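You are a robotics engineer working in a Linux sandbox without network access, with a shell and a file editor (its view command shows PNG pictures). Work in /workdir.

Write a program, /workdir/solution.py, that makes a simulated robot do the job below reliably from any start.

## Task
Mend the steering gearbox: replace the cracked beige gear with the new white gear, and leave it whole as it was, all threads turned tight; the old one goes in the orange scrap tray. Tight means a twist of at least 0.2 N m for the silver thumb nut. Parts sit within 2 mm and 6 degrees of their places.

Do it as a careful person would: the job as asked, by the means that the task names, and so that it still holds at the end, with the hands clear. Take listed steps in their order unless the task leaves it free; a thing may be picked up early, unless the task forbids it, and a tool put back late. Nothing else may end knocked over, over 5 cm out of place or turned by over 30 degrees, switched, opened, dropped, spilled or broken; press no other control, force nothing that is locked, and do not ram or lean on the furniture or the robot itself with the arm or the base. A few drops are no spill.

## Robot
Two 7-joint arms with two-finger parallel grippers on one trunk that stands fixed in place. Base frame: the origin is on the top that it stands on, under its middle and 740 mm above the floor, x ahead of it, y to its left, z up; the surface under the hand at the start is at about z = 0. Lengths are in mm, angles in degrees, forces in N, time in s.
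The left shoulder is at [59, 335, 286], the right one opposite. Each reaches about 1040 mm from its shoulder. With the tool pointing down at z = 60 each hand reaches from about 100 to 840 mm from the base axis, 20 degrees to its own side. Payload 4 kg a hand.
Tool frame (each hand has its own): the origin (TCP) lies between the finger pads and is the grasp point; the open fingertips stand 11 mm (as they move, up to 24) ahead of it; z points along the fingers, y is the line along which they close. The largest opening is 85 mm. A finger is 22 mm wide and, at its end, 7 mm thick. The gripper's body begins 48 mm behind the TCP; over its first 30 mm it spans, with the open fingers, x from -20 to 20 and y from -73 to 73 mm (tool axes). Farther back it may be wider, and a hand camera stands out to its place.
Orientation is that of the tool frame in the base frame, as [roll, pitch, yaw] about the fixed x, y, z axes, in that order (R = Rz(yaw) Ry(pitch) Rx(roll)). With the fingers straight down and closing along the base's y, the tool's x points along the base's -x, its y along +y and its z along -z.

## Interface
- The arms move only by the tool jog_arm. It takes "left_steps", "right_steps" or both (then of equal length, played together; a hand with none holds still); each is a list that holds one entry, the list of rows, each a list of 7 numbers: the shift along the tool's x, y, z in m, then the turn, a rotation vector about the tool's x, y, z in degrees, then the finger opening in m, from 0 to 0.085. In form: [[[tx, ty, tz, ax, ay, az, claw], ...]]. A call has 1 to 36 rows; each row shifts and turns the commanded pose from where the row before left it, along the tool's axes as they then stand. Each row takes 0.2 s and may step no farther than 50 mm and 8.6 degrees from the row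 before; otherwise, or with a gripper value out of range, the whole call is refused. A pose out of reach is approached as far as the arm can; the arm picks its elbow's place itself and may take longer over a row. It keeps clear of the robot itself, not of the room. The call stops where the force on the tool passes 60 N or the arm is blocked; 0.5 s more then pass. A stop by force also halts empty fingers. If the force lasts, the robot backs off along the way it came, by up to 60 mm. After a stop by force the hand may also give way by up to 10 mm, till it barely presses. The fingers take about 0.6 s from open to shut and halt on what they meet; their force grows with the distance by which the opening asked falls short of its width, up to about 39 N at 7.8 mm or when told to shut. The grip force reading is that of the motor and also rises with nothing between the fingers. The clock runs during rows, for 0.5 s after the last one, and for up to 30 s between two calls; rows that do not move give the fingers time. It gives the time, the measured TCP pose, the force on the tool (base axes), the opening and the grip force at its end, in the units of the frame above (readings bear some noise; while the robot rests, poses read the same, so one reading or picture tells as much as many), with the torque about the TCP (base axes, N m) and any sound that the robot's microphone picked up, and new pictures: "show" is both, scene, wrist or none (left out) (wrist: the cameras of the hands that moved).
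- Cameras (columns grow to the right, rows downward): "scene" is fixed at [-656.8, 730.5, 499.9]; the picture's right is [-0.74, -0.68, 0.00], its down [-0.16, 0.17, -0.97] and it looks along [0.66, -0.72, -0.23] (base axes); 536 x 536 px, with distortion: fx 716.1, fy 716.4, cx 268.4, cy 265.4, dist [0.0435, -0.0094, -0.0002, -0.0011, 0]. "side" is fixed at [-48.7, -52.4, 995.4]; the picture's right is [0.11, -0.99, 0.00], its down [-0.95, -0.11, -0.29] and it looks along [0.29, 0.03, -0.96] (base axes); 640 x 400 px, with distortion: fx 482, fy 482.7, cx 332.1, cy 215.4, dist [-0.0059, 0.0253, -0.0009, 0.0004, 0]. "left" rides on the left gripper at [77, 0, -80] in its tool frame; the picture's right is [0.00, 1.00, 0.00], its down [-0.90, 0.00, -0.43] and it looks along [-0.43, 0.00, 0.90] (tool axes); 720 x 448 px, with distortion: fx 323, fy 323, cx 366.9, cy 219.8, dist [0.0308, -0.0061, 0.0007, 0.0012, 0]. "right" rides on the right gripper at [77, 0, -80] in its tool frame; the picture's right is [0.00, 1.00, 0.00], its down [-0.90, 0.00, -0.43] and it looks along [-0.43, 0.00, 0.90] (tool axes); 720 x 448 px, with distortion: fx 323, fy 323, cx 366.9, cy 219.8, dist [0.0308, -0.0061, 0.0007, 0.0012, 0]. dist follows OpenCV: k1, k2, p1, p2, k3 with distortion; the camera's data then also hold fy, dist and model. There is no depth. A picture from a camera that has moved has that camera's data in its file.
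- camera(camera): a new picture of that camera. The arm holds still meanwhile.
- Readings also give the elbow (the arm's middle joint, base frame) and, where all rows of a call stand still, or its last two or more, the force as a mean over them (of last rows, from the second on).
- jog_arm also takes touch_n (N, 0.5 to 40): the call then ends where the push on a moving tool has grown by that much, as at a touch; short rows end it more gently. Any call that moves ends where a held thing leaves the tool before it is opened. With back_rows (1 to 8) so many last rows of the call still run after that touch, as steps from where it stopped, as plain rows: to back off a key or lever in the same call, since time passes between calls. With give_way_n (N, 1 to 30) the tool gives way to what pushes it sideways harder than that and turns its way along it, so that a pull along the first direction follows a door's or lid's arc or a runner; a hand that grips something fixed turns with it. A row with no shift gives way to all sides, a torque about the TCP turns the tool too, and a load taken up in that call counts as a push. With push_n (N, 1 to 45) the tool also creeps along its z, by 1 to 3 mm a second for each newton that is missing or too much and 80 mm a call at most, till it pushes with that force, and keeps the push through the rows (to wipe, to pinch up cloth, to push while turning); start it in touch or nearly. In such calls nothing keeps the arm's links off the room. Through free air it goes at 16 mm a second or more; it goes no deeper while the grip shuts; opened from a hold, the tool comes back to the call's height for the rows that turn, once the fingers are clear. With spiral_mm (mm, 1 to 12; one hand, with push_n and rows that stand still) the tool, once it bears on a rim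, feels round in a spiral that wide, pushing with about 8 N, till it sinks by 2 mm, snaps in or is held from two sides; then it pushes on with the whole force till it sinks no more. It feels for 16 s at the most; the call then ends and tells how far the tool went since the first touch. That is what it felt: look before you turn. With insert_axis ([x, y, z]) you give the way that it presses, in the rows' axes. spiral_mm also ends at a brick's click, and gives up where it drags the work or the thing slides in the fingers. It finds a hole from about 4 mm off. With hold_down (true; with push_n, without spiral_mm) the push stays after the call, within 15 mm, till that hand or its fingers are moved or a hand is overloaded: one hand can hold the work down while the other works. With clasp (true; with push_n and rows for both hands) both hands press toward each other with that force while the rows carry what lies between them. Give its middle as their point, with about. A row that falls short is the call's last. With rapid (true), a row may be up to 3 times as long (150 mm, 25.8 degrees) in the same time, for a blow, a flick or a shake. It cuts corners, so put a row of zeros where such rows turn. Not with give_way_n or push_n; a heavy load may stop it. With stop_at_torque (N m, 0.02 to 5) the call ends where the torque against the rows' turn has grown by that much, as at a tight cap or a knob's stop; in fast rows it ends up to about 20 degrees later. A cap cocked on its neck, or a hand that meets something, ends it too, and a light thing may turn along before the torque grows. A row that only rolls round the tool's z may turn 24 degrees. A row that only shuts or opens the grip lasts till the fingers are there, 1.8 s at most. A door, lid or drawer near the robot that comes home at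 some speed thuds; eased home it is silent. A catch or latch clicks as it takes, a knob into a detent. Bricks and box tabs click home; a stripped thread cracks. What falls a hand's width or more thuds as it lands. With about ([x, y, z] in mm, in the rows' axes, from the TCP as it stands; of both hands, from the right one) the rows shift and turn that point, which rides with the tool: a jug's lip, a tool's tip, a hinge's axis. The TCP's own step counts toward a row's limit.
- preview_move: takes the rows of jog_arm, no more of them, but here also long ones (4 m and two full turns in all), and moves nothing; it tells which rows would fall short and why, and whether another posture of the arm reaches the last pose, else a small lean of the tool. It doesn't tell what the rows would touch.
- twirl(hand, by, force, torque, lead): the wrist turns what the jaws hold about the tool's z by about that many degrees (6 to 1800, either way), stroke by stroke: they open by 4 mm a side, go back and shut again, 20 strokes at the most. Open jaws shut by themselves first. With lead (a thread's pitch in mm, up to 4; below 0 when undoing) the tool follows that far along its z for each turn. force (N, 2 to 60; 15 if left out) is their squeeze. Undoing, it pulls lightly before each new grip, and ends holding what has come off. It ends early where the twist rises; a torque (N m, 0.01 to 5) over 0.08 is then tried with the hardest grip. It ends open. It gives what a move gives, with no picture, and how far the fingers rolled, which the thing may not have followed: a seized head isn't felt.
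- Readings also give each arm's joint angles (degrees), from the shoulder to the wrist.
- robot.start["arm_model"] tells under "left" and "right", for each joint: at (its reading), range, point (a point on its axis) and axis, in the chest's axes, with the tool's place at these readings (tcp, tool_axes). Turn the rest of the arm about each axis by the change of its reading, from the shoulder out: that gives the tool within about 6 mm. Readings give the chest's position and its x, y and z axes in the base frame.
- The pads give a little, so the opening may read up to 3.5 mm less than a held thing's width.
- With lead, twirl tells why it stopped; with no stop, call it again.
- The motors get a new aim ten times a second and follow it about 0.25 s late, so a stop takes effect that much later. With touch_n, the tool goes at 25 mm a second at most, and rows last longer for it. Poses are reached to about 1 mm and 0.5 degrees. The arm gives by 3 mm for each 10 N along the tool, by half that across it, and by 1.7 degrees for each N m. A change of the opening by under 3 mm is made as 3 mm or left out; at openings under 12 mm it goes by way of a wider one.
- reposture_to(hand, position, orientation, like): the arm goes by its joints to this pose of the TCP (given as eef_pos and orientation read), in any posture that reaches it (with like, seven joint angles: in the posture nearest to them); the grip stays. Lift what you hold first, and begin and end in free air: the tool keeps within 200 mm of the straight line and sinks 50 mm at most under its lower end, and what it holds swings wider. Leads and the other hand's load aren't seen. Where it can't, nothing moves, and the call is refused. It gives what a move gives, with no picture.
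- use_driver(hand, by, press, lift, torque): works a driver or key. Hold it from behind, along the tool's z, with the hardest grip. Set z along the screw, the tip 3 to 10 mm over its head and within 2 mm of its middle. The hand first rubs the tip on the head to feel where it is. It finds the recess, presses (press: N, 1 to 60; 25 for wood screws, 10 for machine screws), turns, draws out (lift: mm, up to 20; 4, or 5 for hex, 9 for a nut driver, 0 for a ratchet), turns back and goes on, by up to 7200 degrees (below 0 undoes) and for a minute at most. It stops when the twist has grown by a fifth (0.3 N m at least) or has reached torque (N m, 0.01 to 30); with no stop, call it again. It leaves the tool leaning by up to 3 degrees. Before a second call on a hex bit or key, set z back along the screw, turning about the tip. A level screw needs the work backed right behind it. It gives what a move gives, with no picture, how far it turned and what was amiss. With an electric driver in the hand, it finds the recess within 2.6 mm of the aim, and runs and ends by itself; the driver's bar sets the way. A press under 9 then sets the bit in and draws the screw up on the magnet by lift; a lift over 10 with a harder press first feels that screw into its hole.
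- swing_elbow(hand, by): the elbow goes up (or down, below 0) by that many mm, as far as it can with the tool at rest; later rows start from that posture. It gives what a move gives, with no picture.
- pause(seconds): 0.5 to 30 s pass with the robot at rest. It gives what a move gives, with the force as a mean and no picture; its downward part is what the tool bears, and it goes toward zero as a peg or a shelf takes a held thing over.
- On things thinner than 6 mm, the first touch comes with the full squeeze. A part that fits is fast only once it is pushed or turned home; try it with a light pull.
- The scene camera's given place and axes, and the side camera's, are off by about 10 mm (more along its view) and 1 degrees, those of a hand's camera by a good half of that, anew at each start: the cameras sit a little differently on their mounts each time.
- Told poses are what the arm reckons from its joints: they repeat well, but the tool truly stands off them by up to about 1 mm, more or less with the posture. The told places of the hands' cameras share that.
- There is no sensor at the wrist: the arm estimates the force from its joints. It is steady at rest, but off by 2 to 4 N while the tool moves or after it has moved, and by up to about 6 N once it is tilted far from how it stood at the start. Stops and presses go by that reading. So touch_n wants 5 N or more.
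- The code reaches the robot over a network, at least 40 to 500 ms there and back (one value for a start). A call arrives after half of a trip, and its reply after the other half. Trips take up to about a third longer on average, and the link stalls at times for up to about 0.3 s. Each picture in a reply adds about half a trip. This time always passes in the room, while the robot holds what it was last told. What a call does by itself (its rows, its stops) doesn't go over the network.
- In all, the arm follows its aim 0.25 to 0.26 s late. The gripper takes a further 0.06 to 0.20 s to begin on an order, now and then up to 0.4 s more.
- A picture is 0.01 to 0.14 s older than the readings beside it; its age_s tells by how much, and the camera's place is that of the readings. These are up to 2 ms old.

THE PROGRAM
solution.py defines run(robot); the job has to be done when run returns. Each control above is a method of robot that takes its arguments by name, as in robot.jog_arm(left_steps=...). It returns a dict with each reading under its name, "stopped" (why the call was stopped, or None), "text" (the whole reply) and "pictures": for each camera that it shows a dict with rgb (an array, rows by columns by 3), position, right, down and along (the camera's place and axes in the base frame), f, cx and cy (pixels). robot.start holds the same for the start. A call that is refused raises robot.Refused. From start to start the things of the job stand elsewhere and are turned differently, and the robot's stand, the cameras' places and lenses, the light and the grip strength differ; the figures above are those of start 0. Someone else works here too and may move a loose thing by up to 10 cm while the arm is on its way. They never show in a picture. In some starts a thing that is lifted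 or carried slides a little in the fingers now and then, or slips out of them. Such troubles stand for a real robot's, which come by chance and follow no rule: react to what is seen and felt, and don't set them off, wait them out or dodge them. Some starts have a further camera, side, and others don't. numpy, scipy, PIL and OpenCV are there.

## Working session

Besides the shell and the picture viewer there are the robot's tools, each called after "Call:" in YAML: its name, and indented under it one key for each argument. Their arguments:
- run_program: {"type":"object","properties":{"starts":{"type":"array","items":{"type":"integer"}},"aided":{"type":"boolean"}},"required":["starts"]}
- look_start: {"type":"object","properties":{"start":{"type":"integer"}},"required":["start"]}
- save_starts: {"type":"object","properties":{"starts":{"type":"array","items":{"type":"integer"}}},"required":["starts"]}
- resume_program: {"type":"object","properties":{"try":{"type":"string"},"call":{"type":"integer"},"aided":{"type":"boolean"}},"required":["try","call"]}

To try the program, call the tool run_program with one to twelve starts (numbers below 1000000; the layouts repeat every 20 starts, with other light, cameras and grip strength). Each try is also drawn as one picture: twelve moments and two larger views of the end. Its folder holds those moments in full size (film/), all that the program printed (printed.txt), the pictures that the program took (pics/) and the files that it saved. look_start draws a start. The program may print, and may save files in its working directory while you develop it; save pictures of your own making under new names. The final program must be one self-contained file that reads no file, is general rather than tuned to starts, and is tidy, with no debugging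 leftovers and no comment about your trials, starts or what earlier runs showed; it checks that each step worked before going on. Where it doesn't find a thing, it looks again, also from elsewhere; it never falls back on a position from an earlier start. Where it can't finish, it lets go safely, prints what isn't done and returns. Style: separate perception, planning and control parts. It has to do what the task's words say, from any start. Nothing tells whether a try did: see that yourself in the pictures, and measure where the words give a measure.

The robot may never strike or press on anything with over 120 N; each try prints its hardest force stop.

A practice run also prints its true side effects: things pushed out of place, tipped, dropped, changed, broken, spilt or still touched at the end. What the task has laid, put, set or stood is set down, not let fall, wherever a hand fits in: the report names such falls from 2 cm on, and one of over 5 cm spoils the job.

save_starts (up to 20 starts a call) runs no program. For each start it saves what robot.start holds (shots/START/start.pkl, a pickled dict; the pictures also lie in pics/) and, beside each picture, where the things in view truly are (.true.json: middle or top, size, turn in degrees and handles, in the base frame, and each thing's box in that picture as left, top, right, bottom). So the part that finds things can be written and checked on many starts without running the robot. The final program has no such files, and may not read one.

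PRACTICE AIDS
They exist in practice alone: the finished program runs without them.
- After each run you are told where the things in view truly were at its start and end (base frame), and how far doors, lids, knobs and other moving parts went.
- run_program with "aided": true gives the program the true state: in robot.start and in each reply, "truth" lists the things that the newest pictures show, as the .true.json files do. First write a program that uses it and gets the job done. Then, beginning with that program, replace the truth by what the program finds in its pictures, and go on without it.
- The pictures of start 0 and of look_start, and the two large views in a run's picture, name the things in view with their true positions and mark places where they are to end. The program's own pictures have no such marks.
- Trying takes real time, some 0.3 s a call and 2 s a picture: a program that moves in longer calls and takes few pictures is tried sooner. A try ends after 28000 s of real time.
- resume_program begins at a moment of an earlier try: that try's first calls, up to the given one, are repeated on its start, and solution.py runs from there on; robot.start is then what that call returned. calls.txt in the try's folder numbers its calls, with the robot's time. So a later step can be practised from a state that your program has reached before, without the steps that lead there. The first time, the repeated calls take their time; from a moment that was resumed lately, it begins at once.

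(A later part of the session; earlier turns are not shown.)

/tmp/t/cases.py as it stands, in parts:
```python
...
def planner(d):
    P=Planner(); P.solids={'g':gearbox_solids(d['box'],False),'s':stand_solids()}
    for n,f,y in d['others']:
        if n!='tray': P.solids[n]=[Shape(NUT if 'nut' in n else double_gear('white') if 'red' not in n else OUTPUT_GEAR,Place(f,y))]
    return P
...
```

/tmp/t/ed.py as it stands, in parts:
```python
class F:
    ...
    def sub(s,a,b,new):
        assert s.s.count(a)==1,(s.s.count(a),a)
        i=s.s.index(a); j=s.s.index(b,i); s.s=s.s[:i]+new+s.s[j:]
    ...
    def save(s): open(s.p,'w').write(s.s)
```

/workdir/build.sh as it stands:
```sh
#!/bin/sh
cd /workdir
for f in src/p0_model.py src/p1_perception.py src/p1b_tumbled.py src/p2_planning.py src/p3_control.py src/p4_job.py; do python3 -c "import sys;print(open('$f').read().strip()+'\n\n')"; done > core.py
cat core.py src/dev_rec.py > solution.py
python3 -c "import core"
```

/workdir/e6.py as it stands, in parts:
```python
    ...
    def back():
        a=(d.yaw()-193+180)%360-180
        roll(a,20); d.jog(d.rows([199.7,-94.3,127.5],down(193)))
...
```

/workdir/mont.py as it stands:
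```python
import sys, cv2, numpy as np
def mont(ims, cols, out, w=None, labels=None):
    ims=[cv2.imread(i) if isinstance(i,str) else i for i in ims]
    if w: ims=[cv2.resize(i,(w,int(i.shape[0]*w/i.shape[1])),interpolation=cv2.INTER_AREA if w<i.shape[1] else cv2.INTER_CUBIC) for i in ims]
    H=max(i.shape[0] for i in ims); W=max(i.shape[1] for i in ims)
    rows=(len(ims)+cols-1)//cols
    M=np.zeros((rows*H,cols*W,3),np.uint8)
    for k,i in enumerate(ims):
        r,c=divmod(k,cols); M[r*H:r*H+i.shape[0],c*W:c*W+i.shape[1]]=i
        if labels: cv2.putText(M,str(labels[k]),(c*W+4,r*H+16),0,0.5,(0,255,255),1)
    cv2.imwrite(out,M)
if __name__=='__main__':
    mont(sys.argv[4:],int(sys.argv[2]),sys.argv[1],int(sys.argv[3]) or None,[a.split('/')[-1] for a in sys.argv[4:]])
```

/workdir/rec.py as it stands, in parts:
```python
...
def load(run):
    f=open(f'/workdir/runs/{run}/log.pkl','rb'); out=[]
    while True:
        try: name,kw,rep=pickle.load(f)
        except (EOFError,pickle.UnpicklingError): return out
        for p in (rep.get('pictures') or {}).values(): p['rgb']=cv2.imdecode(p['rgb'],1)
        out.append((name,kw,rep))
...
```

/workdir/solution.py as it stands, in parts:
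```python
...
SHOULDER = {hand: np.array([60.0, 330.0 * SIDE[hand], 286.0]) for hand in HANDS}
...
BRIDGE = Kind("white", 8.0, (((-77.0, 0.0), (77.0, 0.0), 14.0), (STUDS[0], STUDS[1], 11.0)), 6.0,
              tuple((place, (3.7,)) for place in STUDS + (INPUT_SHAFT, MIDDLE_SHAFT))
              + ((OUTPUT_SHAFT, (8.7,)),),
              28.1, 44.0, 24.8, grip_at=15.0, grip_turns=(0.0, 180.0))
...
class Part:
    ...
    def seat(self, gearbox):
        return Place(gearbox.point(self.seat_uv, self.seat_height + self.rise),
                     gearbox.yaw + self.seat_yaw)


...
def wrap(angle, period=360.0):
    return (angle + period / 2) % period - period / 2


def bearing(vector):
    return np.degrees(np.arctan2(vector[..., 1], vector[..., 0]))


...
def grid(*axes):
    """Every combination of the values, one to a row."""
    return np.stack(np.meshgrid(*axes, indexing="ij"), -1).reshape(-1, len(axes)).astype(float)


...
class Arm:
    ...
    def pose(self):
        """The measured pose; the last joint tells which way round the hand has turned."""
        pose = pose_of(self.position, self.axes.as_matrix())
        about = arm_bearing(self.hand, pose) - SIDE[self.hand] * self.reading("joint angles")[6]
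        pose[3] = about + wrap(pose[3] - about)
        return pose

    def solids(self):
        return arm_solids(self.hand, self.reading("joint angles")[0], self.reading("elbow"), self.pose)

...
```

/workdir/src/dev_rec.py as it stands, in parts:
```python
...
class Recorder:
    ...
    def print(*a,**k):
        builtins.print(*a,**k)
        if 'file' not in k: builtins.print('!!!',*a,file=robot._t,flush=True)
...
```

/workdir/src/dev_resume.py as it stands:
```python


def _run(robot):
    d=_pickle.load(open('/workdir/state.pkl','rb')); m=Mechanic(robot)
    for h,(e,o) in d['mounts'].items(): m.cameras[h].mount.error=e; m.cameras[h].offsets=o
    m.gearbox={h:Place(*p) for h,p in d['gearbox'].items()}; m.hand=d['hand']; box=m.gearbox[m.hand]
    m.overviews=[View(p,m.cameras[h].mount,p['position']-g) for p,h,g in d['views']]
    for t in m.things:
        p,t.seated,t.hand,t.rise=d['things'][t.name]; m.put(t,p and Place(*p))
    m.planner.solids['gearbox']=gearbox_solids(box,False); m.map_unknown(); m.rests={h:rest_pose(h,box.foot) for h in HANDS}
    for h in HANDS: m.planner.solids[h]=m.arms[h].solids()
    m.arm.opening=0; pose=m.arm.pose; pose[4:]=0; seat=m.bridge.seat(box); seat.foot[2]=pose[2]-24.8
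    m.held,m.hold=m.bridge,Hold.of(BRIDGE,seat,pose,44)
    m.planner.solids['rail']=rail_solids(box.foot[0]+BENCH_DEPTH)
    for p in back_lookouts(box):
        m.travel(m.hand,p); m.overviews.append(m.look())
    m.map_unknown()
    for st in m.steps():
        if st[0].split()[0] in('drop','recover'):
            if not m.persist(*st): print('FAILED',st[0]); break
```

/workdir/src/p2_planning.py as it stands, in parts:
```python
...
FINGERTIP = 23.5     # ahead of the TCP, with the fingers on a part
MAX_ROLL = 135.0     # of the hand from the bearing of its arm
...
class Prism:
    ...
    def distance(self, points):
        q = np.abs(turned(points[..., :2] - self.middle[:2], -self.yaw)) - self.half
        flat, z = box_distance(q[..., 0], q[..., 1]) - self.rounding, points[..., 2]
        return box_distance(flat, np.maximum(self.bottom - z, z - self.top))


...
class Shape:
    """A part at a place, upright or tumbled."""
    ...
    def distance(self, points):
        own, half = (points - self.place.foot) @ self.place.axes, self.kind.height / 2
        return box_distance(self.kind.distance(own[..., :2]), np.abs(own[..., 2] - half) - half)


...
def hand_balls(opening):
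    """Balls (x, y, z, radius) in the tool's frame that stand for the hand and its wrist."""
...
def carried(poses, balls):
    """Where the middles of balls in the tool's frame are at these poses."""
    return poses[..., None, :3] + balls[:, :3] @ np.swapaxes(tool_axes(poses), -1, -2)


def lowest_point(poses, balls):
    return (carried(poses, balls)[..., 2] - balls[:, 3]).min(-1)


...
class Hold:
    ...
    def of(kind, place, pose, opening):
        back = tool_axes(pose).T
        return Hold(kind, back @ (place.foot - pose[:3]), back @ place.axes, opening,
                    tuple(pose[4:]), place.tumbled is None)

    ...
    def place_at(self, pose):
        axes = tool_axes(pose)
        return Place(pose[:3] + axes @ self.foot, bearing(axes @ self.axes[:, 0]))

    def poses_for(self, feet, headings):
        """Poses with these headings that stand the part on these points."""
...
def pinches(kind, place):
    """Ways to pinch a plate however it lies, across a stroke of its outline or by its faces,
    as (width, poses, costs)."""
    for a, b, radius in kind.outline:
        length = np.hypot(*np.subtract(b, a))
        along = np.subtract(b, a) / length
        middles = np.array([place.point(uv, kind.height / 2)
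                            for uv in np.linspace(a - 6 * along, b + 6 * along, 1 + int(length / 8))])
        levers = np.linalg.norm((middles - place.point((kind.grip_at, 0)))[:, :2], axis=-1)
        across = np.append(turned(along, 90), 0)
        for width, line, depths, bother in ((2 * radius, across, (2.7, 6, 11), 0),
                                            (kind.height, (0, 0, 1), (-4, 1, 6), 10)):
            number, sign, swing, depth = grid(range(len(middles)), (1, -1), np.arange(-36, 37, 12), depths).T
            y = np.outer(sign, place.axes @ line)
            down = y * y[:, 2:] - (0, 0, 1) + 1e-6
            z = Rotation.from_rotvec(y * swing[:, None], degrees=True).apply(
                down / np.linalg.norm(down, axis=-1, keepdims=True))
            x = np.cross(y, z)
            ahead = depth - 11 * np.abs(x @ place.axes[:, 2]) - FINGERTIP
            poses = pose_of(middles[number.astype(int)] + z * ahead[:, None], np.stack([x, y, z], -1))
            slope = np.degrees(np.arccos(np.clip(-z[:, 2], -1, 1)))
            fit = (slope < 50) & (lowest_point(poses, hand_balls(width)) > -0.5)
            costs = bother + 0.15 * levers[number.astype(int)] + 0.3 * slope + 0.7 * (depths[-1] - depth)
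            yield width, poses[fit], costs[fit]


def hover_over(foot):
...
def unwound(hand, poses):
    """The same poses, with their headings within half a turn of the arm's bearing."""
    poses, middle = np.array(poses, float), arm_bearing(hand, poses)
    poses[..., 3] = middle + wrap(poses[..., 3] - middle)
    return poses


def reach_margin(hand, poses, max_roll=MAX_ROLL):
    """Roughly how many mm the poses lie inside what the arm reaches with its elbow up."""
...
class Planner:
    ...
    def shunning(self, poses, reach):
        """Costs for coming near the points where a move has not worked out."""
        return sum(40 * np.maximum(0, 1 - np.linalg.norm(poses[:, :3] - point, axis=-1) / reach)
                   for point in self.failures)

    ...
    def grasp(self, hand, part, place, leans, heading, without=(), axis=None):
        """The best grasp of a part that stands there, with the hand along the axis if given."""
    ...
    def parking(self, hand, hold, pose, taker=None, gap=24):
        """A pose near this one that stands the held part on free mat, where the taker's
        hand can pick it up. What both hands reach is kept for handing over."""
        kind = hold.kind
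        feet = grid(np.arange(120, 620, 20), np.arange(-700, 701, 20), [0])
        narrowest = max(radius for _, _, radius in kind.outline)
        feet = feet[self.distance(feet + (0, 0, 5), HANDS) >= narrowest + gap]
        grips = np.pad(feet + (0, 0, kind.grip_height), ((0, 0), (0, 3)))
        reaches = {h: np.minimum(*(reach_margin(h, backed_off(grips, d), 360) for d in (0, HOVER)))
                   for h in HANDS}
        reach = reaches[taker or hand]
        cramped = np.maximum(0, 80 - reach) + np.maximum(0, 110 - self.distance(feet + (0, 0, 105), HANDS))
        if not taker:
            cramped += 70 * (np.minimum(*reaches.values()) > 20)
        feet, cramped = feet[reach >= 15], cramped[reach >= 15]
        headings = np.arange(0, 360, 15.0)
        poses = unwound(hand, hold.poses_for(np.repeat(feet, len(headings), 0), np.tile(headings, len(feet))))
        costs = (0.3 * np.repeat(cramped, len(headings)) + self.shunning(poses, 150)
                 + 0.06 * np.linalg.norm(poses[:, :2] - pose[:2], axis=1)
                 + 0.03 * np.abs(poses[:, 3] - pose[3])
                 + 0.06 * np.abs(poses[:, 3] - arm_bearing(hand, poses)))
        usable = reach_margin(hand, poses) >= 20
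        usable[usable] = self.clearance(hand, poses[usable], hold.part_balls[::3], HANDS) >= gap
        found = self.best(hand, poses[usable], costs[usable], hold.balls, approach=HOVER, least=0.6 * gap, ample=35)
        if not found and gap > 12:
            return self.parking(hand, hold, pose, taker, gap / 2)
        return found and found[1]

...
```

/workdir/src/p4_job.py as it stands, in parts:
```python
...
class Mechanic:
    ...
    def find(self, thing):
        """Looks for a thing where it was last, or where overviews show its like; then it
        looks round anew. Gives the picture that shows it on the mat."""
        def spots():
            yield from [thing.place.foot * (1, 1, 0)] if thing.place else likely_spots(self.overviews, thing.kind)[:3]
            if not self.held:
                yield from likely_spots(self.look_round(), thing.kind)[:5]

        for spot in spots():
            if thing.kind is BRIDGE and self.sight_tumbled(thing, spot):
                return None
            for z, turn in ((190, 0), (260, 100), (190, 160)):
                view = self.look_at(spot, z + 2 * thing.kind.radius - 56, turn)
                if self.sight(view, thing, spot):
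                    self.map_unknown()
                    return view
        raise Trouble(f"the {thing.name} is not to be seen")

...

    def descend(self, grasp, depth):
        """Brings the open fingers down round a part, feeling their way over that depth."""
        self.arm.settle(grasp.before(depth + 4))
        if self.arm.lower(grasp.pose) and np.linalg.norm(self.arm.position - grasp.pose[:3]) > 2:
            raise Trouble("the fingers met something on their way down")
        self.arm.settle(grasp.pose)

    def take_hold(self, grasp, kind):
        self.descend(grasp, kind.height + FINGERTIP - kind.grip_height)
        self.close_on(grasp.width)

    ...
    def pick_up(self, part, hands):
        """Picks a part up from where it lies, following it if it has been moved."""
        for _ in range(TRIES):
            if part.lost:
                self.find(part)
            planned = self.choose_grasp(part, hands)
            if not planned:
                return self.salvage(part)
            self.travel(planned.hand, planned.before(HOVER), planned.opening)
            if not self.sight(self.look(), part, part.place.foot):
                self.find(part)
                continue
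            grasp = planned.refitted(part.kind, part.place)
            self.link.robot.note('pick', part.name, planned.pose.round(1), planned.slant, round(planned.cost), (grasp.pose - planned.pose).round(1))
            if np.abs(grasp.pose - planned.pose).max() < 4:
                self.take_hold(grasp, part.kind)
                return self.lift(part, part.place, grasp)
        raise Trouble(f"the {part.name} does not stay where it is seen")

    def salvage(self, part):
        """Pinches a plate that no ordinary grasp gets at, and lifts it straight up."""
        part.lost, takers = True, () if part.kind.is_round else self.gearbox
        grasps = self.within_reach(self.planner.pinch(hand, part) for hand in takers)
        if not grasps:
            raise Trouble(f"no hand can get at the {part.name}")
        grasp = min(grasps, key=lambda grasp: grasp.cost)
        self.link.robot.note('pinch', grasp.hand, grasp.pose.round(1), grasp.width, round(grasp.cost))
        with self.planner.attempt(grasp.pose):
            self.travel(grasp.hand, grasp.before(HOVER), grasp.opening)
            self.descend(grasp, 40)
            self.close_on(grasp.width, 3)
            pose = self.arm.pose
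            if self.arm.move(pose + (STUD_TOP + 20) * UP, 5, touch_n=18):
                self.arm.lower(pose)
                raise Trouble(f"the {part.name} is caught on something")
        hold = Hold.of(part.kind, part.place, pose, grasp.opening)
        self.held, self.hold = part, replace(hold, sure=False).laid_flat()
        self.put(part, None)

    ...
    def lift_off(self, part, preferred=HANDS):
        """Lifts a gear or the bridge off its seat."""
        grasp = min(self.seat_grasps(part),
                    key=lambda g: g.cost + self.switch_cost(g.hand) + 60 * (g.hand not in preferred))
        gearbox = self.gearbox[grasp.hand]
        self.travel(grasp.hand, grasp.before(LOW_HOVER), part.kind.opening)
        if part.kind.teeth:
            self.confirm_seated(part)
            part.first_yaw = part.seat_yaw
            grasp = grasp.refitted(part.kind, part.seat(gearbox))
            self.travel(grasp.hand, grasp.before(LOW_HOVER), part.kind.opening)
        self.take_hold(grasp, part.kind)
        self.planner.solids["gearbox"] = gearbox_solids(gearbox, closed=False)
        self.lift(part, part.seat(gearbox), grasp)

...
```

```bash
cd /workdir && sed -n 7,400p runs/015_start4/trace.txt | grep -v "camera {" | sed 's/ q\[.*\]//; s/Tz[-0-9.]* //' | cut -c1-175 | awk 'NR<=135'
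```

```text
    DROP 0 350 36 4
#6 586 r n4  p[374.0,-313.6,176.3] o[-0.2,0.3,-81.1] F[0.2,0.4,1.1] w40.0  
#7 588 r n7  p[433.9,-412.2,240.1] o[0.2,13.9,-109.3] F[-0.5,0.5,1.3] w40.0  
#9 591 r n8  p[344.5,-458.2,285.5] o[0.2,14.1,-54.5] F[0.4,1.1,1.4] w40.0  
#11 595 r n12  p[377.7,-243.0,238.9] o[-0.2,14.1,20.2] F[1.5,0.2,1.0] w40.0  
#13 597 r n6  p[345.7,-198.8,285.8] o[0.0,13.8,55.0] F[0.8,-0.4,0.8] w40.0  
#15 600 r n8  p[433.2,-244.5,239.7] o[0.4,14.1,110.4] F[0.7,1.3,0.1] w40.0  
    tumbled 5 0.35 (array([ 396.7, -294.3,   19.5]), [[0.21, 0.77, 0.6], [0.97, -0.24, -0.04], [0.11, 0.59, -0.8]])
    truth [([396.0, -295.0, 20.0], -102.0, 142)]
    pinch right [ 429.1 -227.9   69.8  -13.6   11.9    6.6] 22.0 72
#17 610 r n1  p[433.3,-244.5,239.8] o[0.3,14.2,110.2] F[0.8,1.5,0.3] w37.2  
#18 616 r n25  p[412.4,-232.1,142.2] o[6.8,-11.7,-13.6] F[0.5,1.6,1.4] w37.2  
#19 617 r n1  p[419.1,-230.1,111.9] o[6.7,-11.9,-13.6] F[-0.2,0.2,0.8] w37.2  
#20 618 r n1  p[419.1,-230.8,113.1] o[6.7,-12.0,-13.6] F[-0.5,0.8,1.1] w37.2  
#21 621 r n12 {'touch_n': 7.0} p[428.0,-227.9,72.4] o[6.7,-12.0,-13.6] F[-0.9,0.2,2.2] w37.2 stopped in row 12 (right hand): the force on the tool changed by as much as was as
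!!! Trying to recover 0: the fingers met something on their way down
#22 622 r n3  p[417.0,-231.3,121.6] o[6.7,-12.1,-13.6] F[0.4,1.1,0.6] w37.2  
#23 627 r n18  p[451.7,-377.8,240.1] o[0.0,13.6,-103.8] F[0.3,-0.8,1.6] w37.2  
#25 629 r n8  p[394.7,-424.8,284.9] o[0.1,14.2,-48.9] F[0.4,0.1,3.3] w37.2  
#27 636 r n26  p[394.0,-181.9,239.9] o[0.1,14.2,26.0] F[0.5,-0.5,1.0] w37.2  
#29 638 r n5  p[361.3,-163.8,284.7] o[-0.1,13.8,61.1] F[2.5,-0.9,0.5] w37.2  
#31 640 r n8  p[422.5,-210.1,239.4] o[0.2,14.0,116.2] F[0.7,0.4,0.5] w37.2  
    tumbled 5 0.36 (array([ 396.3, -294.3,   19.3]), [[0.21, 0.77, 0.61], [0.97, -0.24, -0.04], [0.11, 0.6, -0.79]])
    truth [([396.0, -295.0, 20.0], -102.0, 142)]
    pinch left [ 405.7 -193.7   47.1 -130.7   28.1   42.7] 28.0 101
#33 655 r n33  p[-96.8,-719.7,336.0] o[0.3,0.0,-112.1] F[0.9,1.7,0.0] w37.2  
#34 656 l n1  p[-83.9,723.4,334.4] o[-0.3,0.1,110.1] F[-0.6,0.9,-1.5] w44.3  
#35 665 l n36  p[258.7,0.2,335.2] o[0.2,-0.1,-100.5] F[0.6,1.5,-1.5] w44.3  
#36 668 l n16  p[383.1,-141.5,97.2] o[42.7,-28.1,-130.6] F[-3.6,1.0,-0.6] w44.3  
#37 670 l n1  p[392.5,-163.0,75.4] o[42.7,-28.1,-130.6] F[-3.1,0.9,-0.1] w44.3  
#38 670 l n1  p[392.5,-162.8,75.7] o[42.8,-28.1,-130.6] F[-2.8,0.8,0.0] w44.3  
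#39 671 l n1  p[393.6,-163.2,75.6] o[42.7,-28.1,-131.0] F[-3.1,1.4,-1.2] w44.3  
#40 672 l n1  p[393.0,-161.6,75.4] o[42.7,-28.1,-130.6] F[-2.6,0.1,-0.7] w44.3  
#41 673 l n1  p[392.8,-162.9,75.5] o[42.8,-28.1,-130.6] F[-2.3,0.3,-0.6] w44.3  
#42 676 l n11 {'touch_n': 7.0} p[405.6,-193.5,46.8] o[42.7,-28.1,-130.6] F[-1.7,-0.2,0.3] w44.3  
#43 677 l n1  p[405.7,-193.5,47.2] o[42.7,-28.1,-130.6] F[-1.7,-0.1,0.2] w44.3  
#44 678 l n1  p[406.4,-194.3,48.4] o[42.4,-28.3,-130.8] F[-1.2,0.9,0.7] w0.0  
!!! Trying to recover 0: the fingers shut to 0.0 mm, not 28.0
#45 679 l n1  p[405.8,-194.4,46.9] o[42.4,-28.3,-130.9] F[-1.9,-0.4,-0.1] w20.1  
#46 680 l n3  p[391.8,-158.9,79.8] o[42.4,-28.3,-130.8] F[-2.6,-1.4,-1.8] w20.1  
#47 689 l n36  p[386.4,561.1,335.7] o[0.1,-0.1,16.8] F[0.4,-0.1,-0.3] w20.1  
#48 693 l n16  p[-88.7,721.8,336.1] o[-0.2,0.1,110.6] F[1.2,0.0,-1.7] w20.1  
#49 698 r n20  p[448.7,-377.0,239.1] o[-0.3,14.0,-103.6] F[-0.2,0.0,2.4] w37.2  
#51 701 r n8  p[393.6,-423.9,285.3] o[0.2,14.0,-48.6] F[1.2,0.1,1.4] w37.2  
#53 707 r n26  p[394.3,-182.2,239.1] o[0.0,14.0,26.0] F[0.6,0.1,1.2] w37.2  
#55 709 r n5  p[361.5,-164.2,284.2] o[-0.1,13.9,61.1] F[0.6,1.2,0.2] w37.2  
#57 712 r n8  p[421.8,-209.8,240.0] o[0.3,13.8,116.2] F[1.0,1.3,0.3] w37.2  
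    tumbled 5 0.35 (array([ 395.6, -297.7,   19.3]), [[0.23, 0.76, 0.61], [0.97, -0.25, -0.05], [0.11, 0.6, -0.79]])
    truth [([396.0, -298.0, 20.0], -104.0, 142)]
    pinch left [ 397.8 -241.8   40.  -131.9   28.1   42.8] 28.0 61
#59 729 r n33  p[-97.8,-718.1,334.8] o[0.5,0.0,-112.0] F[0.6,-0.2,0.7] w37.2  
#60 731 l n1  p[-88.4,722.3,335.5] o[-0.2,0.0,110.5] F[1.2,-0.8,-2.2] w44.0  
#61 739 l n36  p[258.6,-0.5,334.0] o[0.0,0.0,-98.8] F[-0.8,0.5,0.6] w44.0  
#62 743 l n16  p[376.7,-188.2,85.5] o[42.6,-28.0,-131.6] F[-3.3,2.2,-0.9] w44.0  
#63 744 l n1  p[386.1,-210.3,67.8] o[42.7,-28.0,-131.7] F[-2.8,1.8,0.1] w44.0  
#64 745 l n1  p[385.9,-210.2,68.0] o[42.7,-28.0,-131.7] F[-2.8,1.8,0.2] w44.0  
#65 748 l n11 {'touch_n': 7.0} p[396.6,-242.4,40.1] o[42.7,-28.0,-131.7] F[-3.4,1.0,0.0] w44.0  
#66 748 l n1  p[397.3,-242.5,40.2] o[42.7,-28.0,-131.7] F[-3.5,1.1,-0.4] w44.0  
#67 749 l n1  p[397.6,-241.5,39.7] o[42.9,-28.4,-132.3] F[-2.5,0.4,-0.7] w44.0  
#68 751 l n1  p[397.6,-241.5,39.7] o[42.9,-28.5,-132.3] F[-2.2,0.4,-0.3] w27.9  
#69 757 l n27 {'touch_n': 18} p[398.1,-241.5,170.6] o[42.9,-28.4,-132.3] F[-2.2,-0.2,-3.4] w27.9  
#70 760 l n2  p[398.6,-241.8,223.5] o[42.8,-28.4,-132.2] F[-2.4,0.2,-3.7] w27.9  
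#71 767 l n36  p[347.5,129.2,222.9] o[22.8,-29.3,-2.3] F[-0.8,0.2,-0.8] w27.9  
#72 769 l n4  p[367.9,159.3,223.2] o[28.1,-35.9,14.9] F[-0.6,0.9,-1.3] w27.9  
#73 770 l n4  p[369.3,159.8,88.4] o[27.8,-36.1,15.2] F[0.1,1.2,0.6] w27.9  
#74 771 l n1  p[373.0,167.2,80.4] o[27.8,-36.1,15.2] F[1.1,-0.8,-0.2] w27.9  
#75 776 l n31 {'touch_n': 7.0} p[398.0,204.6,34.8] o[27.8,-36.1,15.2] F[0.6,2.0,-0.2] w27.9 stopped in row 18 (left hand): the force on the tool changed by as much as was aske
#76 777 l n1  p[397.7,204.7,34.6] o[27.9,-36.1,15.2] F[0.5,2.1,1.1] w44.0  
#77 778 l n4  p[368.8,160.3,88.4] o[27.8,-36.1,15.2] F[0.4,1.7,-1.4] w44.0  
#79 782 l n12  p[425.2,234.7,100.0] o[0.2,0.1,33.8] F[-1.4,0.5,-1.3] w44.0  
    pick bridge [425.  235.6  24.8  33.8   0.    0. ] 0.0 3 [-0.2 -0.2  0.  -0.3  0.   0. ]
#81 784 l n2  p[424.8,236.6,35.1] o[0.2,-0.1,33.2] F[-0.2,-0.1,0.5] w44.0  
#82 785 l n1  p[424.5,235.4,35.5] o[0.1,-0.1,33.8] F[0.0,0.3,-0.4] w44.0  
#83 786 l n3 {'touch_n': 7.0} p[425.0,235.1,24.4] o[0.2,-0.1,33.3] F[-1.2,-0.3,0.3] w44.0  
#84 787 l n1  p[425.1,234.9,24.7] o[0.1,-0.1,33.3] F[-1.1,-0.3,0.2] w44.0  
#85 788 l n1  p[425.1,236.3,24.7] o[-0.2,0.3,33.7] F[-1.3,0.8,-0.5] w44.0  
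#86 789 l n1  p[424.0,235.1,24.7] o[-0.2,0.3,33.7] F[-1.4,1.2,-0.7] w44.0  
#87 790 l n1  p[424.8,236.3,24.7] o[0.1,-0.1,33.3] F[-1.3,1.1,-0.7] w44.0  
#88 790 l n1  p[424.7,235.1,24.7] o[0.1,-0.1,33.3] F[-1.4,1.5,-0.4] w44.0  
#89 792 l n1  p[425.0,235.1,25.5] o[0.0,-0.2,33.6] F[-2.3,1.2,0.0] w27.9  
#90 794 l n7  p[425.2,235.0,65.8] o[-0.1,-0.2,33.6] F[-0.6,0.1,-3.4] w27.9  
#91 795 l n1  p[424.0,235.7,99.6] o[0.0,0.0,33.7] F[-1.2,0.1,-4.6] w27.9  
    in hand bridge 0.52 [-0.12 -0.58] 0.3
#93 801 l n25  p[299.6,-300.1,178.6] o[0.1,0.0,-89.9] F[0.0,2.2,-2.3] w27.9  
    DROP 1 30 52 18
#94 803 l n5  p[379.9,-252.8,177.6] o[-0.5,0.0,-59.0] F[-1.3,-0.7,-0.2] w40.0  
#95 808 l n24  p[303.6,-294.6,239.7] o[-0.1,14.2,169.1] F[0.2,0.8,-1.4] w40.0  
#97 810 l n6  p[257.6,-234.0,285.4] o[0.3,13.9,-156.3] F[0.3,0.5,-0.9] w40.0  
#99 818 l n32  p[388.3,-181.7,239.5] o[0.2,13.9,38.9] F[-1.6,2.0,-2.1] w40.0  
#101 820 l n2  p[419.5,-136.0,285.9] o[-0.2,13.9,33.8] F[0.0,0.3,-1.8] w40.0  
#103 821 l n4  p[415.4,-210.7,240.5] o[0.4,13.8,48.7] F[-0.9,1.2,-2.3] w40.0  
    tumbled 5 0.45 (array([ 383.8, -224.8,    4. ]), [[-0.39, -0.92, 0.0], [0.92, -0.39, 0.0], [0.0, 0.0, 1.0]])
    truth [([385.0, -226.0, 4.0], -67.0, 180)]
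    pinch left [ 388.6 -139.    24.8 -156.9   -0.    -0. ] 22.0 21
#105 833 l n1  p[415.3,-210.4,240.1] o[0.3,13.9,48.7] F[-1.0,1.1,-1.9] w37.2  
#106 841 l n36  p[389.0,-139.1,98.2] o[0.2,0.2,-156.9] F[-0.1,-0.3,-0.3] w37.2  
#107 842 l n1  p[388.7,-139.3,69.0] o[0.0,-0.2,-156.7] F[-0.5,-0.3,-1.1] w37.2  
#108 845 l n12 {'touch_n': 7.0} p[388.6,-139.3,24.1] o[0.0,-0.2,-156.7] F[-0.6,-0.3,0.1] w37.2  
#109 846 l n1  p[388.4,-139.4,24.3] o[0.3,0.2,-157.3] F[-0.4,-0.1,-0.1] w37.2  
#110 847 l n1  p[388.5,-139.4,24.5] o[0.3,0.2,-157.3] F[-0.5,0.0,0.3] w22.0  
#111 853 l n27 {'touch_n': 18} p[387.7,-139.3,157.2] o[0.1,0.3,-157.2] F[-0.3,0.0,-4.3] w22.0  
#112 858 l n19  p[249.2,-88.3,100.0] o[0.2,-0.1,-30.1] F[-0.8,1.0,-1.6] w22.0  
#113 859 l n1  p[249.4,-87.3,88.7] o[0.1,0.1,-30.0] F[-1.3,0.5,-1.3] w22.0  
#114 863 l n31 {'touch_n': 7.0} p[249.4,-87.3,24.5] o[0.0,0.1,-30.0] F[-1.1,-0.3,2.2] w22.0 stopped in row 18 (left hand): the force on the tool changed by as much as was aske
#115 864 l n1  p[249.4,-87.4,24.5] o[0.0,0.2,-30.0] F[-0.9,-0.6,0.5] w38.4  
#116 866 l n4  p[249.0,-87.6,100.4] o[0.0,0.1,-30.0] F[0.5,0.7,-1.2] w38.4  
#118 868 l n1  p[249.2,-87.7,99.7] o[0.0,0.2,-30.0] F[0.4,0.8,-1.2] w44.3  
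#119 871 l n12  p[312.7,-51.1,99.7] o[-0.1,0.1,-119.5] F[-2.4,0.3,-0.6] w44.3  
    pick bridge [ 312.3  -51.8   24.8 -119.5    0.     0. ] 0.0 6 [ 0.4 -0.2  0.   0.   0.   0. ]
#121 873 l n2  p[311.7,-52.4,35.4] o[0.1,-0.1,-119.4] F[0.4,-0.4,0.5] w44.3  
#122 874 l n1  p[313.0,-51.0,35.4] o[0.2,-0.2,-119.4] F[0.1,-0.8,-0.6] w44.3  
#123 875 l n1  p[312.6,-52.5,35.7] o[0.1,-0.1,-119.4] F[0.4,-0.5,-0.7] w44.3  
#124 876 l n1  p[312.9,-52.4,35.6] o[-0.2,0.1,-119.7] F[0.1,-0.1,-1.0] w44.3  
#125 876 l n1  p[312.9,-52.4,35.8] o[-0.2,0.1,-119.7] F[0.1,-0.1,-1.0] w44.3  
#126 878 l n3 {'touch_n': 7.0} p[312.4,-51.0,24.8] o[-0.2,0.1,-119.7] F[0.7,-0.9,0.3] w44.3  
#127 879 l n1  p[313.2,-52.5,24.9] o[-0.2,0.1,-119.7] F[0.5,0.3,0.0] w44.3  
#128 880 l n1  p[312.8,-52.1,24.5] o[0.4,-0.3,-119.2] F[0.1,0.0,-0.7] w44.3  
#129 881 l n1  p[312.9,-52.1,24.5] o[0.4,-0.3,-119.2] F[0.3,0.4,-1.1] w27.9  
#130 883 l n7  p[312.4,-51.5,63.8] o[-0.2,0.1,-119.2] F[-0.3,0.7,-4.0] w27.9  
#131 884 l n1  p[312.6,-51.9,100.5] o[0.1,0.0,-119.6] F[-0.7,0.1,-3.4] w27.9  
    in hand bridge 0.59 [-0.11 -0.14] 0.15
!!! Trying to drop 2: the bridge is gripped the wrong way round
#133 886 l n3  p[311.8,-51.7,150.1] o[0.0,0.0,-119.6] F[-0.3,1.1,-3.5] w27.9  
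#134 889 l n10  p[448.0,226.2,100.2] o[0.2,-0.2,-60.3] F[-2.7,0.3,-1.4] w27.9  
#135 891 l n4  p[447.3,227.2,36.6] o[-0.1,0.0,-59.8] F[-0.3,0.2,-1.8] w27.9  
#136 892 l n6 {'touch_n': 7.0} p[447.9,227.3,24.4] o[0.0,0.0,-59.8] F[-1.0,0.7,0.9] w27.9 stopped in row 6 (left hand): the force on the tool changed by as much as was asked; 
#137 894 l n1  p[447.8,226.5,24.3] o[0.0,0.0,-59.7] F[-0.1,0.6,0.5] w44.0  
#138 896 l n4  p[447.9,225.9,99.4] o[0.0,0.0,-59.7] F[-0.8,-1.0,-2.6] w44.0  
#140 898 l n1  p[447.5,228.2,99.0] o[0.0,0.0,-59.7] F[-0.8,-1.2,-1.8] w44.0  
    pick bridge [447.6 227.4  24.8 -59.7   0.    0. ] 0.0 2 [ 0.2 -0.1  0.   0.   0.   0. ]
#142 900 l n2  p[447.4,227.3,35.4] o[0.0,0.0,-59.7] F[0.7,1.4,-0.8] w44.0  
#143 901 l n3 {'touch_n': 7.0} p[448.0,227.5,24.3] o[0.0,0.0,-59.7] F[0.7,0.5,0.4] w44.0  
#144 902 l n1  p[448.0,227.4,24.5] o[0.0,0.0,-59.7] F[0.7,0.5,0.3] w44.0  
#145 904 l n1  p[448.1,227.6,24.6] o[0.0,0.0,-59.7] F[-0.2,0.8,0.3] w27.9  
#146 906 l n7  p[447.4,227.5,64.9] o[0.0,0.0,-59.7] F[-0.3,0.1,-3.5] w27.9  
```

```bash
cd /workdir && cat rec.py | head -30; python3 - <<'E'
import rec,cv2,numpy as np
from mont import mont
ims=[]
for run,calls in (('015_start4',(80,120,141)),('010_start4',None)):
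    L=rec.load(run)
    if calls is None:
        tr=open(f'runs/{run}/trace.txt').read().split('\n')
        i=[k for k,l in enumerate(tr) if 'pick bridge' in l][0]; calls=[int(tr[i-1].split()[0][1:])]; print(tr[i-1])
    for c in calls:
        rep=L[c][2]; p=list(rep['pictures'].values())[0]; print([(t['centre'],t['tilt']) for t in rep['truth'] if 'bridge' in t['name']])
        ims.append(cv2.resize(p['rgb'][:,160:560,::-1],None,fx=1.5,fy=1.5,interpolation=cv2.INTER_CUBIC))
mont(ims,4,'v/a.png',500)
E
```

```text
import pickle,cv2,numpy as np
def load(run):
    f=open(f'/workdir/runs/{run}/log.pkl','rb'); out=[]
    while True:
        try: name,kw,rep=pickle.load(f)
        except (EOFError,pickle.UnpicklingError): return out
        for p in (rep.get('pictures') or {}).values(): p['rgb']=cv2.imdecode(p['rgb'],1)
        out.append((name,kw,rep))
def shots(run):
    """(call number, camera, picture, state, truth)"""
    out=[]; st=None
    for n,(name,kw,rep) in enumerate(load(run)):
        if 'left_eef_pos' in rep: st=rep
        for c,p in (rep.get('pictures') or {}).items(): out.append((n,c,p,st,rep.get('truth')))
    return out
if __name__=='__main__':
    import sys; from mont import mont
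    S=[s for s in shots(sys.argv[1]) if s[0]>0]
    if len(sys.argv)>4: S=[s for s in S if s[0] in map(int,sys.argv[4:])]
    mont([s[2]['rgb'][...,::-1].copy() for s in S],int(sys.argv[2]),'/workdir/v/a.png',int(sys.argv[3]),[f'{s[0]} {s[1]}' for s in S])
[]
[([320.0, -39.0, 4.0], 180)]
[([441.0, 240.0, 4.0], 180)]
#397 camera {'camera': 'right'} 
[([160.0, -660.0, 4.0], 0)]
```

View /workdir/v/a.png

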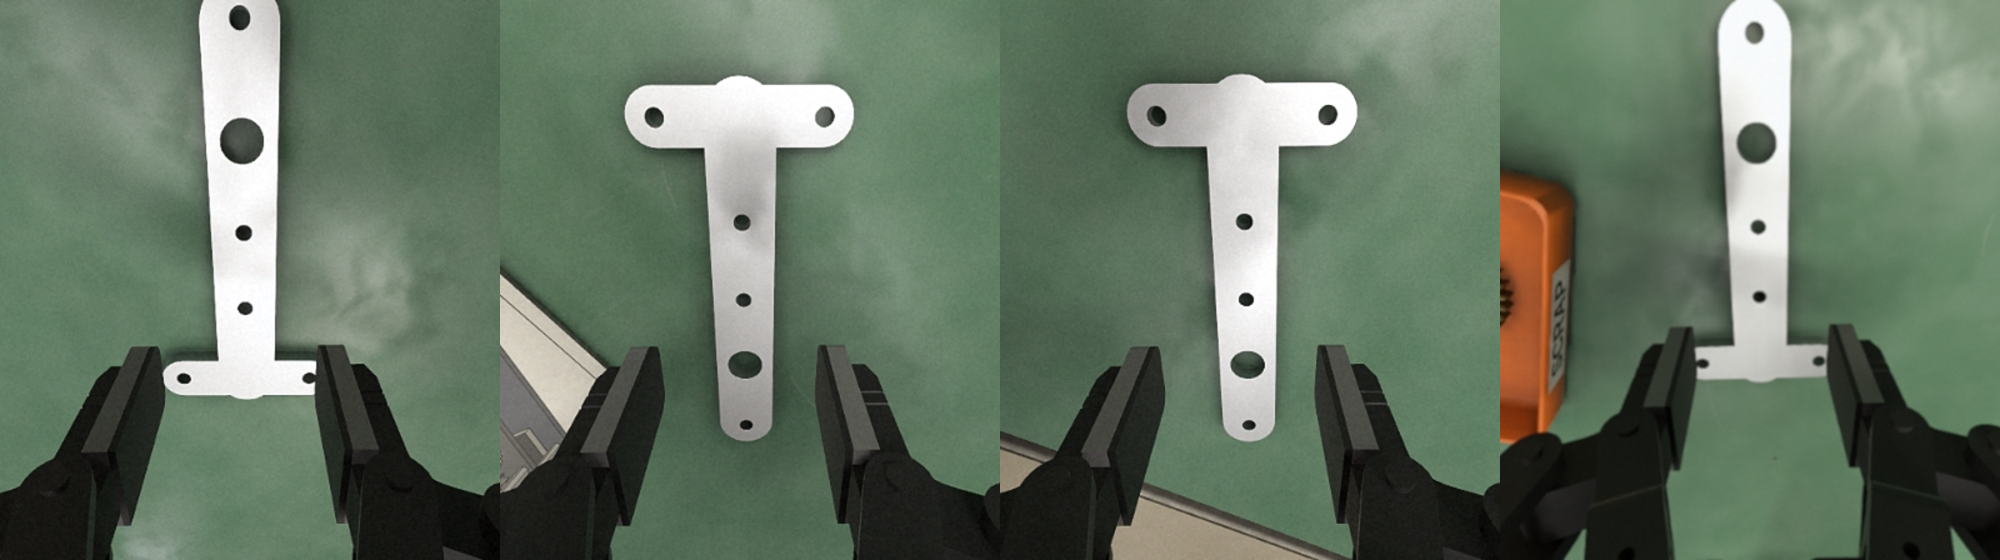

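```bash
cd /tmp/t && python3 - <<'E'
from ed import F
f=F('p2_planning.py')
f.rep('''            fit = (slope < 50) & (lowest_point(poses, hand_balls(width)) > -0.5)
''','''            fit = (slope < 50) & (lowest_point(poses, hand_balls(width)) > -0.5)
            for side in (1, -1):
                pad = grid((-9, 0, 9), [side * (width / 2 - 1)], FINGERTIP - np.array([1.5, 5, 9]))
                fit &= Shape(kind, place).distance(carried(poses, pad)).min(-1) < 0
''')
f.rep('''        usable = reach_margin(hand, poses) >= 20
''','''        usable = reach_margin(hand, poses) >= 20
        if len(kind.grip_turns) == 1:
            yaws = poses[:, 3] + hold.place_at(hold.poses_for(np.zeros(3), 0)[0]).yaw
            rolls = wrap(yaws + kind.grip_turns[0] - bearing(feet - SHOULDER[taker or hand]))
            usable &= np.abs(rolls) < MAX_ROLL - 30
''')
f.sub('''        feet, cramped = feet[reach >= 15]''','''                 + 0.06 * np.linalg.norm(poses[:, :2]''','''        headings = np.arange(0, 360, 15.0)
        feet, cramped = (np.repeat(values[reach >= 15], len(headings), 0) for values in (feet, cramped))
        poses = unwound(hand, hold.poses_for(feet, np.resize(headings, len(feet))))
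        costs = (0.3 * cramped + self.shunning(poses, 150)
''')
f.save()
f=F('p4_job.py')
f.rep("if thing.kind is BRIDGE and self.sight_tumbled","if thing is self.bridge and self.sight_tumbled")
f.rep("def descend(self, grasp, depth):","def descend(self, grasp, depth, tolerance=2.0):")
f.rep("grasp.pose[:3]) > 2:","grasp.pose[:3]) > tolerance:")
f.rep("self.descend(grasp, 40)","self.descend(grasp, 40, 4)")
f.rep('''        """Lifts a gear or the bridge off its seat."""''','''        """Lifts a gear or the bridge off its seat. The bridge is gripped the same way round
        from then on, so that the hand can put it back."""''')
f.rep('''        self.take_hold(grasp, part.kind)
        self.planner.solids["gearbox"]''','''        else:
            part.kind = replace(part.kind, grip_turns=(grasp.pose[3] - gearbox.yaw,))
        self.take_hold(grasp, part.kind)
        self.planner.solids["gearbox"]''')
f.save()
f=F('dev_resume.py')
f.rep("    m.held,m.hold=m.bridge,","    m.bridge.kind=replace(BRIDGE,grip_turns=(180*round((pose[3]-box.yaw)/180),))\n    m.held,m.hold=m.bridge,")
f.rep("Hold.of(BRIDGE,seat","Hold.of(m.bridge.kind,seat")
f.save()
E
cd /workdir && ./build.sh; cat src/dev_drop.py src/dev_resume.py >> solution.py; cat /tmp/t/plan.py | head -50
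```

```text
"""whole job on true layouts, with perception and touch stubbed"""
import sys,time,traceback; sys.path.insert(0,'/workdir')
from core import *
import core
from fake import Fake
def dry(n,move=None):
    f=Fake(n); T={t['name']:t for t in f.truth}; f.note=lambda *a:None
    m=Mechanic(f); P=m.planner; out=[]
    b=T['silver bridge plate']; box=Place(np.array([*b['centre'][:2],0.]),90); m.gearbox={h:box for h in HANDS}
    tr=T.get('orange scrap tray',dict(centre=[box.foot[0],box.foot[1]-275],yaw=90)); m.put(m.tray,Place(np.array([*tr['centre'][:2],0.]),tr['yaw']))
    lf=T['gearbox leaflet']; P.solids['gearbox']=gearbox_solids(box)
    P.solids['unknown']=[Prism(lf['centre'],(225,115-75*z/265),0,0,z+30,lf['yaw']) for z in range(0,265,30)]+[Prism((-250,0),(140,900),0,0,280),Prism((800,0),(220,900),0,0,280),Prism((0,900),(900,230),0,0,280),Prism((0,-900),(900,230),0,0,280)]
    w=T['new white gear']; m.put(m.new,Place(np.array([*w['centre'][:2],0.]),w['yaw']))
    m.rests={h:rest_pose(h,box.foot) for h in HANDS}
    for h in HANDS:
        a=m.arms[h]; a.move(ready_pose(h)); P.solids[h]=a.solids()
        def lower(pose,force=7,a=a):
            sd=sys._getframe(1).f_code.co_name=='set_down'
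            a.move(backed_off(pose,9) if sd else pose); return sd
        a.lower=lower; a.withstands=lambda t:True; a.reposture=lambda p,a=a:(out.append('REPOST'),a.move(p))
    for h in HANDS: m.travel(h,m.rests[h])
    m.rest()
    m.look=lambda:True; m.close_on=lambda *a:m.arm.grip(0); m.slide_in_grip=lambda:0; m.map_unknown=lambda:None
    def sight(v,t,near): 
        if v: t.lost=False
        return bool(v)
    m.sight=sight
    def cs(p): p.seated=True
    m.confirm_seated=cs; m.is_scrapped=lambda:m.find(m.old); m.thread_holds=lambda:m.bridge.seated and m.new.seated
    sd,lf_=m.set_down,m.lift
    def set_down(p,fl): out.append(f'>{p[:2].round().astype(int).tolist()}'.replace(' ','')+(f'L{p[4]:.0f}' if abs(p[4])>1 else '')); sd(p,fl)
    def lift(part,pl,g): out.append(f'{part.name[:3]}:{g.hand[0]}'+(f'(l{g.pose[4]:.0f}s{g.slant:.0f})' if g.pose[4] or g.slant else '')); lf_(part,pl,g)
    m.set_down,m.lift=set_down,lift
    try:
        for words,step,args in list(m.steps())[2:]: step(*args)
    except Trouble as e: out.append('FAIL '+words+': '+str(e))
    except Exception: out.append(traceback.format_exc())
    return ' '.join(out)+f" t={f.s['t']:.0f}"
def one(n):
    t=time.time(); return f'{n} {dry(n)} {time.time()-t:.0f}s'
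if __name__=='__main__':
    from multiprocessing import Pool
    for r in Pool(4).imap(one,map(int,sys.argv[1:])): print(r,flush=True)
```

Call:
resume_program:
  try: "010_start4"
  call: 235
  aided: true

```text
start 4: the program ran to its end; ended at 827 s after 118 calls; force stops 0; side effects: none; picture: runs/016_start4/film.png
truly, at the start (base frame, mm): new white gear middle [185.0, -172.0, 10.0], turned -178.0 degrees; blue middle gear middle [300.0, -317.0, 76.0], turned -90.0 degrees; red output gear middle [300.0, -354.0, 93.0], turned -90.0 degrees; silver bridge plate middle [300.0, -315.0, 96.0], turned -90.0 degrees; silver thumb nut middle [268.0, -238.0, 108.0], turned -90.0 degrees; silver thumb nut middle [332.0, -238.0, 108.0], turned -90.0 degrees; silver thumb nut middle [300.0, -394.0, 108.0], turned -90.0 degrees; cracked beige gear middle [300.0, -279.0, 66.0], turned -90.0 degrees; scrap top [300.0, -590.0, 4.0], turned -90.0 degrees; gearbox leaflet middle [516.0, -208.0, 133.0], turned -84.0 degrees; orange scrap tray middle [300.0, -590.0, 15.0], turned -90.0 degrees; motor pinion middle [300.0, -242.0, 61.0], turned to 0.0 degrees (shut 0.0, open 360.0)
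truly, at the end (base frame, mm): 
truly, parts that move: motor pinion turns from 0 (shut) to 360 (open) degrees: 0 at the start, 0 to 18.6 on the way, 18.6 at the end
```

```bash
cd /workdir && grep "tumbled\|truth\|DROP\|pinch\|!!!\|MISS\|pick\|stopped" runs/016_start4/trace.txt | sed 's/ q\[.*\] / /'| cut -c1-200
```

```text
    DROP 0 350 36 4
    tumbled 5 0.33 (array([ 406.1, -296.6,   21.9]), [[0.19, 0.68, 0.71], [0.97, -0.23, -0.05], [0.13, 0.7, -0.7]])
    truth [([406.0, -297.0, 22.0], -101.0, 135)]
    pinch right [ 402.6 -234.    45.7   54.1  -16.9  -46.9] 28.0 45
#34 649 r n31 {'touch_n': 7.0} p[241.1,82.7,25.8] o[0.0,35.9,-14.7] F[0.6,-0.2,3.1] Tz0.14 w27.9 stopped in row 19 (right hand): the force on the tool changed by as much as was asked; the commanded po
    pick bridge [193.6  96.2  24.8 164.4   0.    0. ] 0.0 11 [-0.2 -0.2  0.   0.   0.   0. ]
    DROP 1 290 39 -15
    tumbled 5 0.34 (array([ 340.4, -283.6,   64.9]), [[0.72, -0.02, 0.69], [0.06, 1.0, -0.03], [-0.69, 0.06, 0.72]])
    truth [([341.0, -284.0, 65.0], -175.0, 136)]
    pinch right [ 368.8 -282.5   57.8    1.3    0.     3.7] 28.0 4
#71 733 r n31 {'touch_n': 7.0} p[554.2,-555.2,26.2] o[-0.1,-35.9,60.1] F[-0.5,2.6,2.1] Tz-0.04 w27.9 stopped in row 18 (right hand): the force on the tool changed by as much as was asked; the commande
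    pick bridge [ 547.5 -567.    24.8 -120.1    0.     0. ] 0.0 11 [0.5 0.3 0.  0.1 0.  0. ]
    DROP 2 306 5 2
    tumbled 5 0.3 (array([ 353.1, -295.2,   57. ]), [[-0.8, 0.25, 0.54], [-0.06, -0.94, 0.34], [0.59, 0.24, 0.77]])
    truth [([353.0, -296.0, 57.0], 4.0, 140)]
    pinch right [ 376.  -287.    65.6   14.9    0.   -13.7] 28.0 19
#115 824 r n31 {'touch_n': 7.0} p[247.1,154.2,26.8] o[-0.2,-35.9,60.1] F[0.7,1.5,-0.1] Tz0.07 w27.9 stopped in row 18 (right hand): the force on the tool changed by as much as was asked; the commanded
```

```bash
cd /workdir && ./build.sh; cat src/dev_drop.py >> solution.py; cp -r src src_v3
```

```text
(no output)
```

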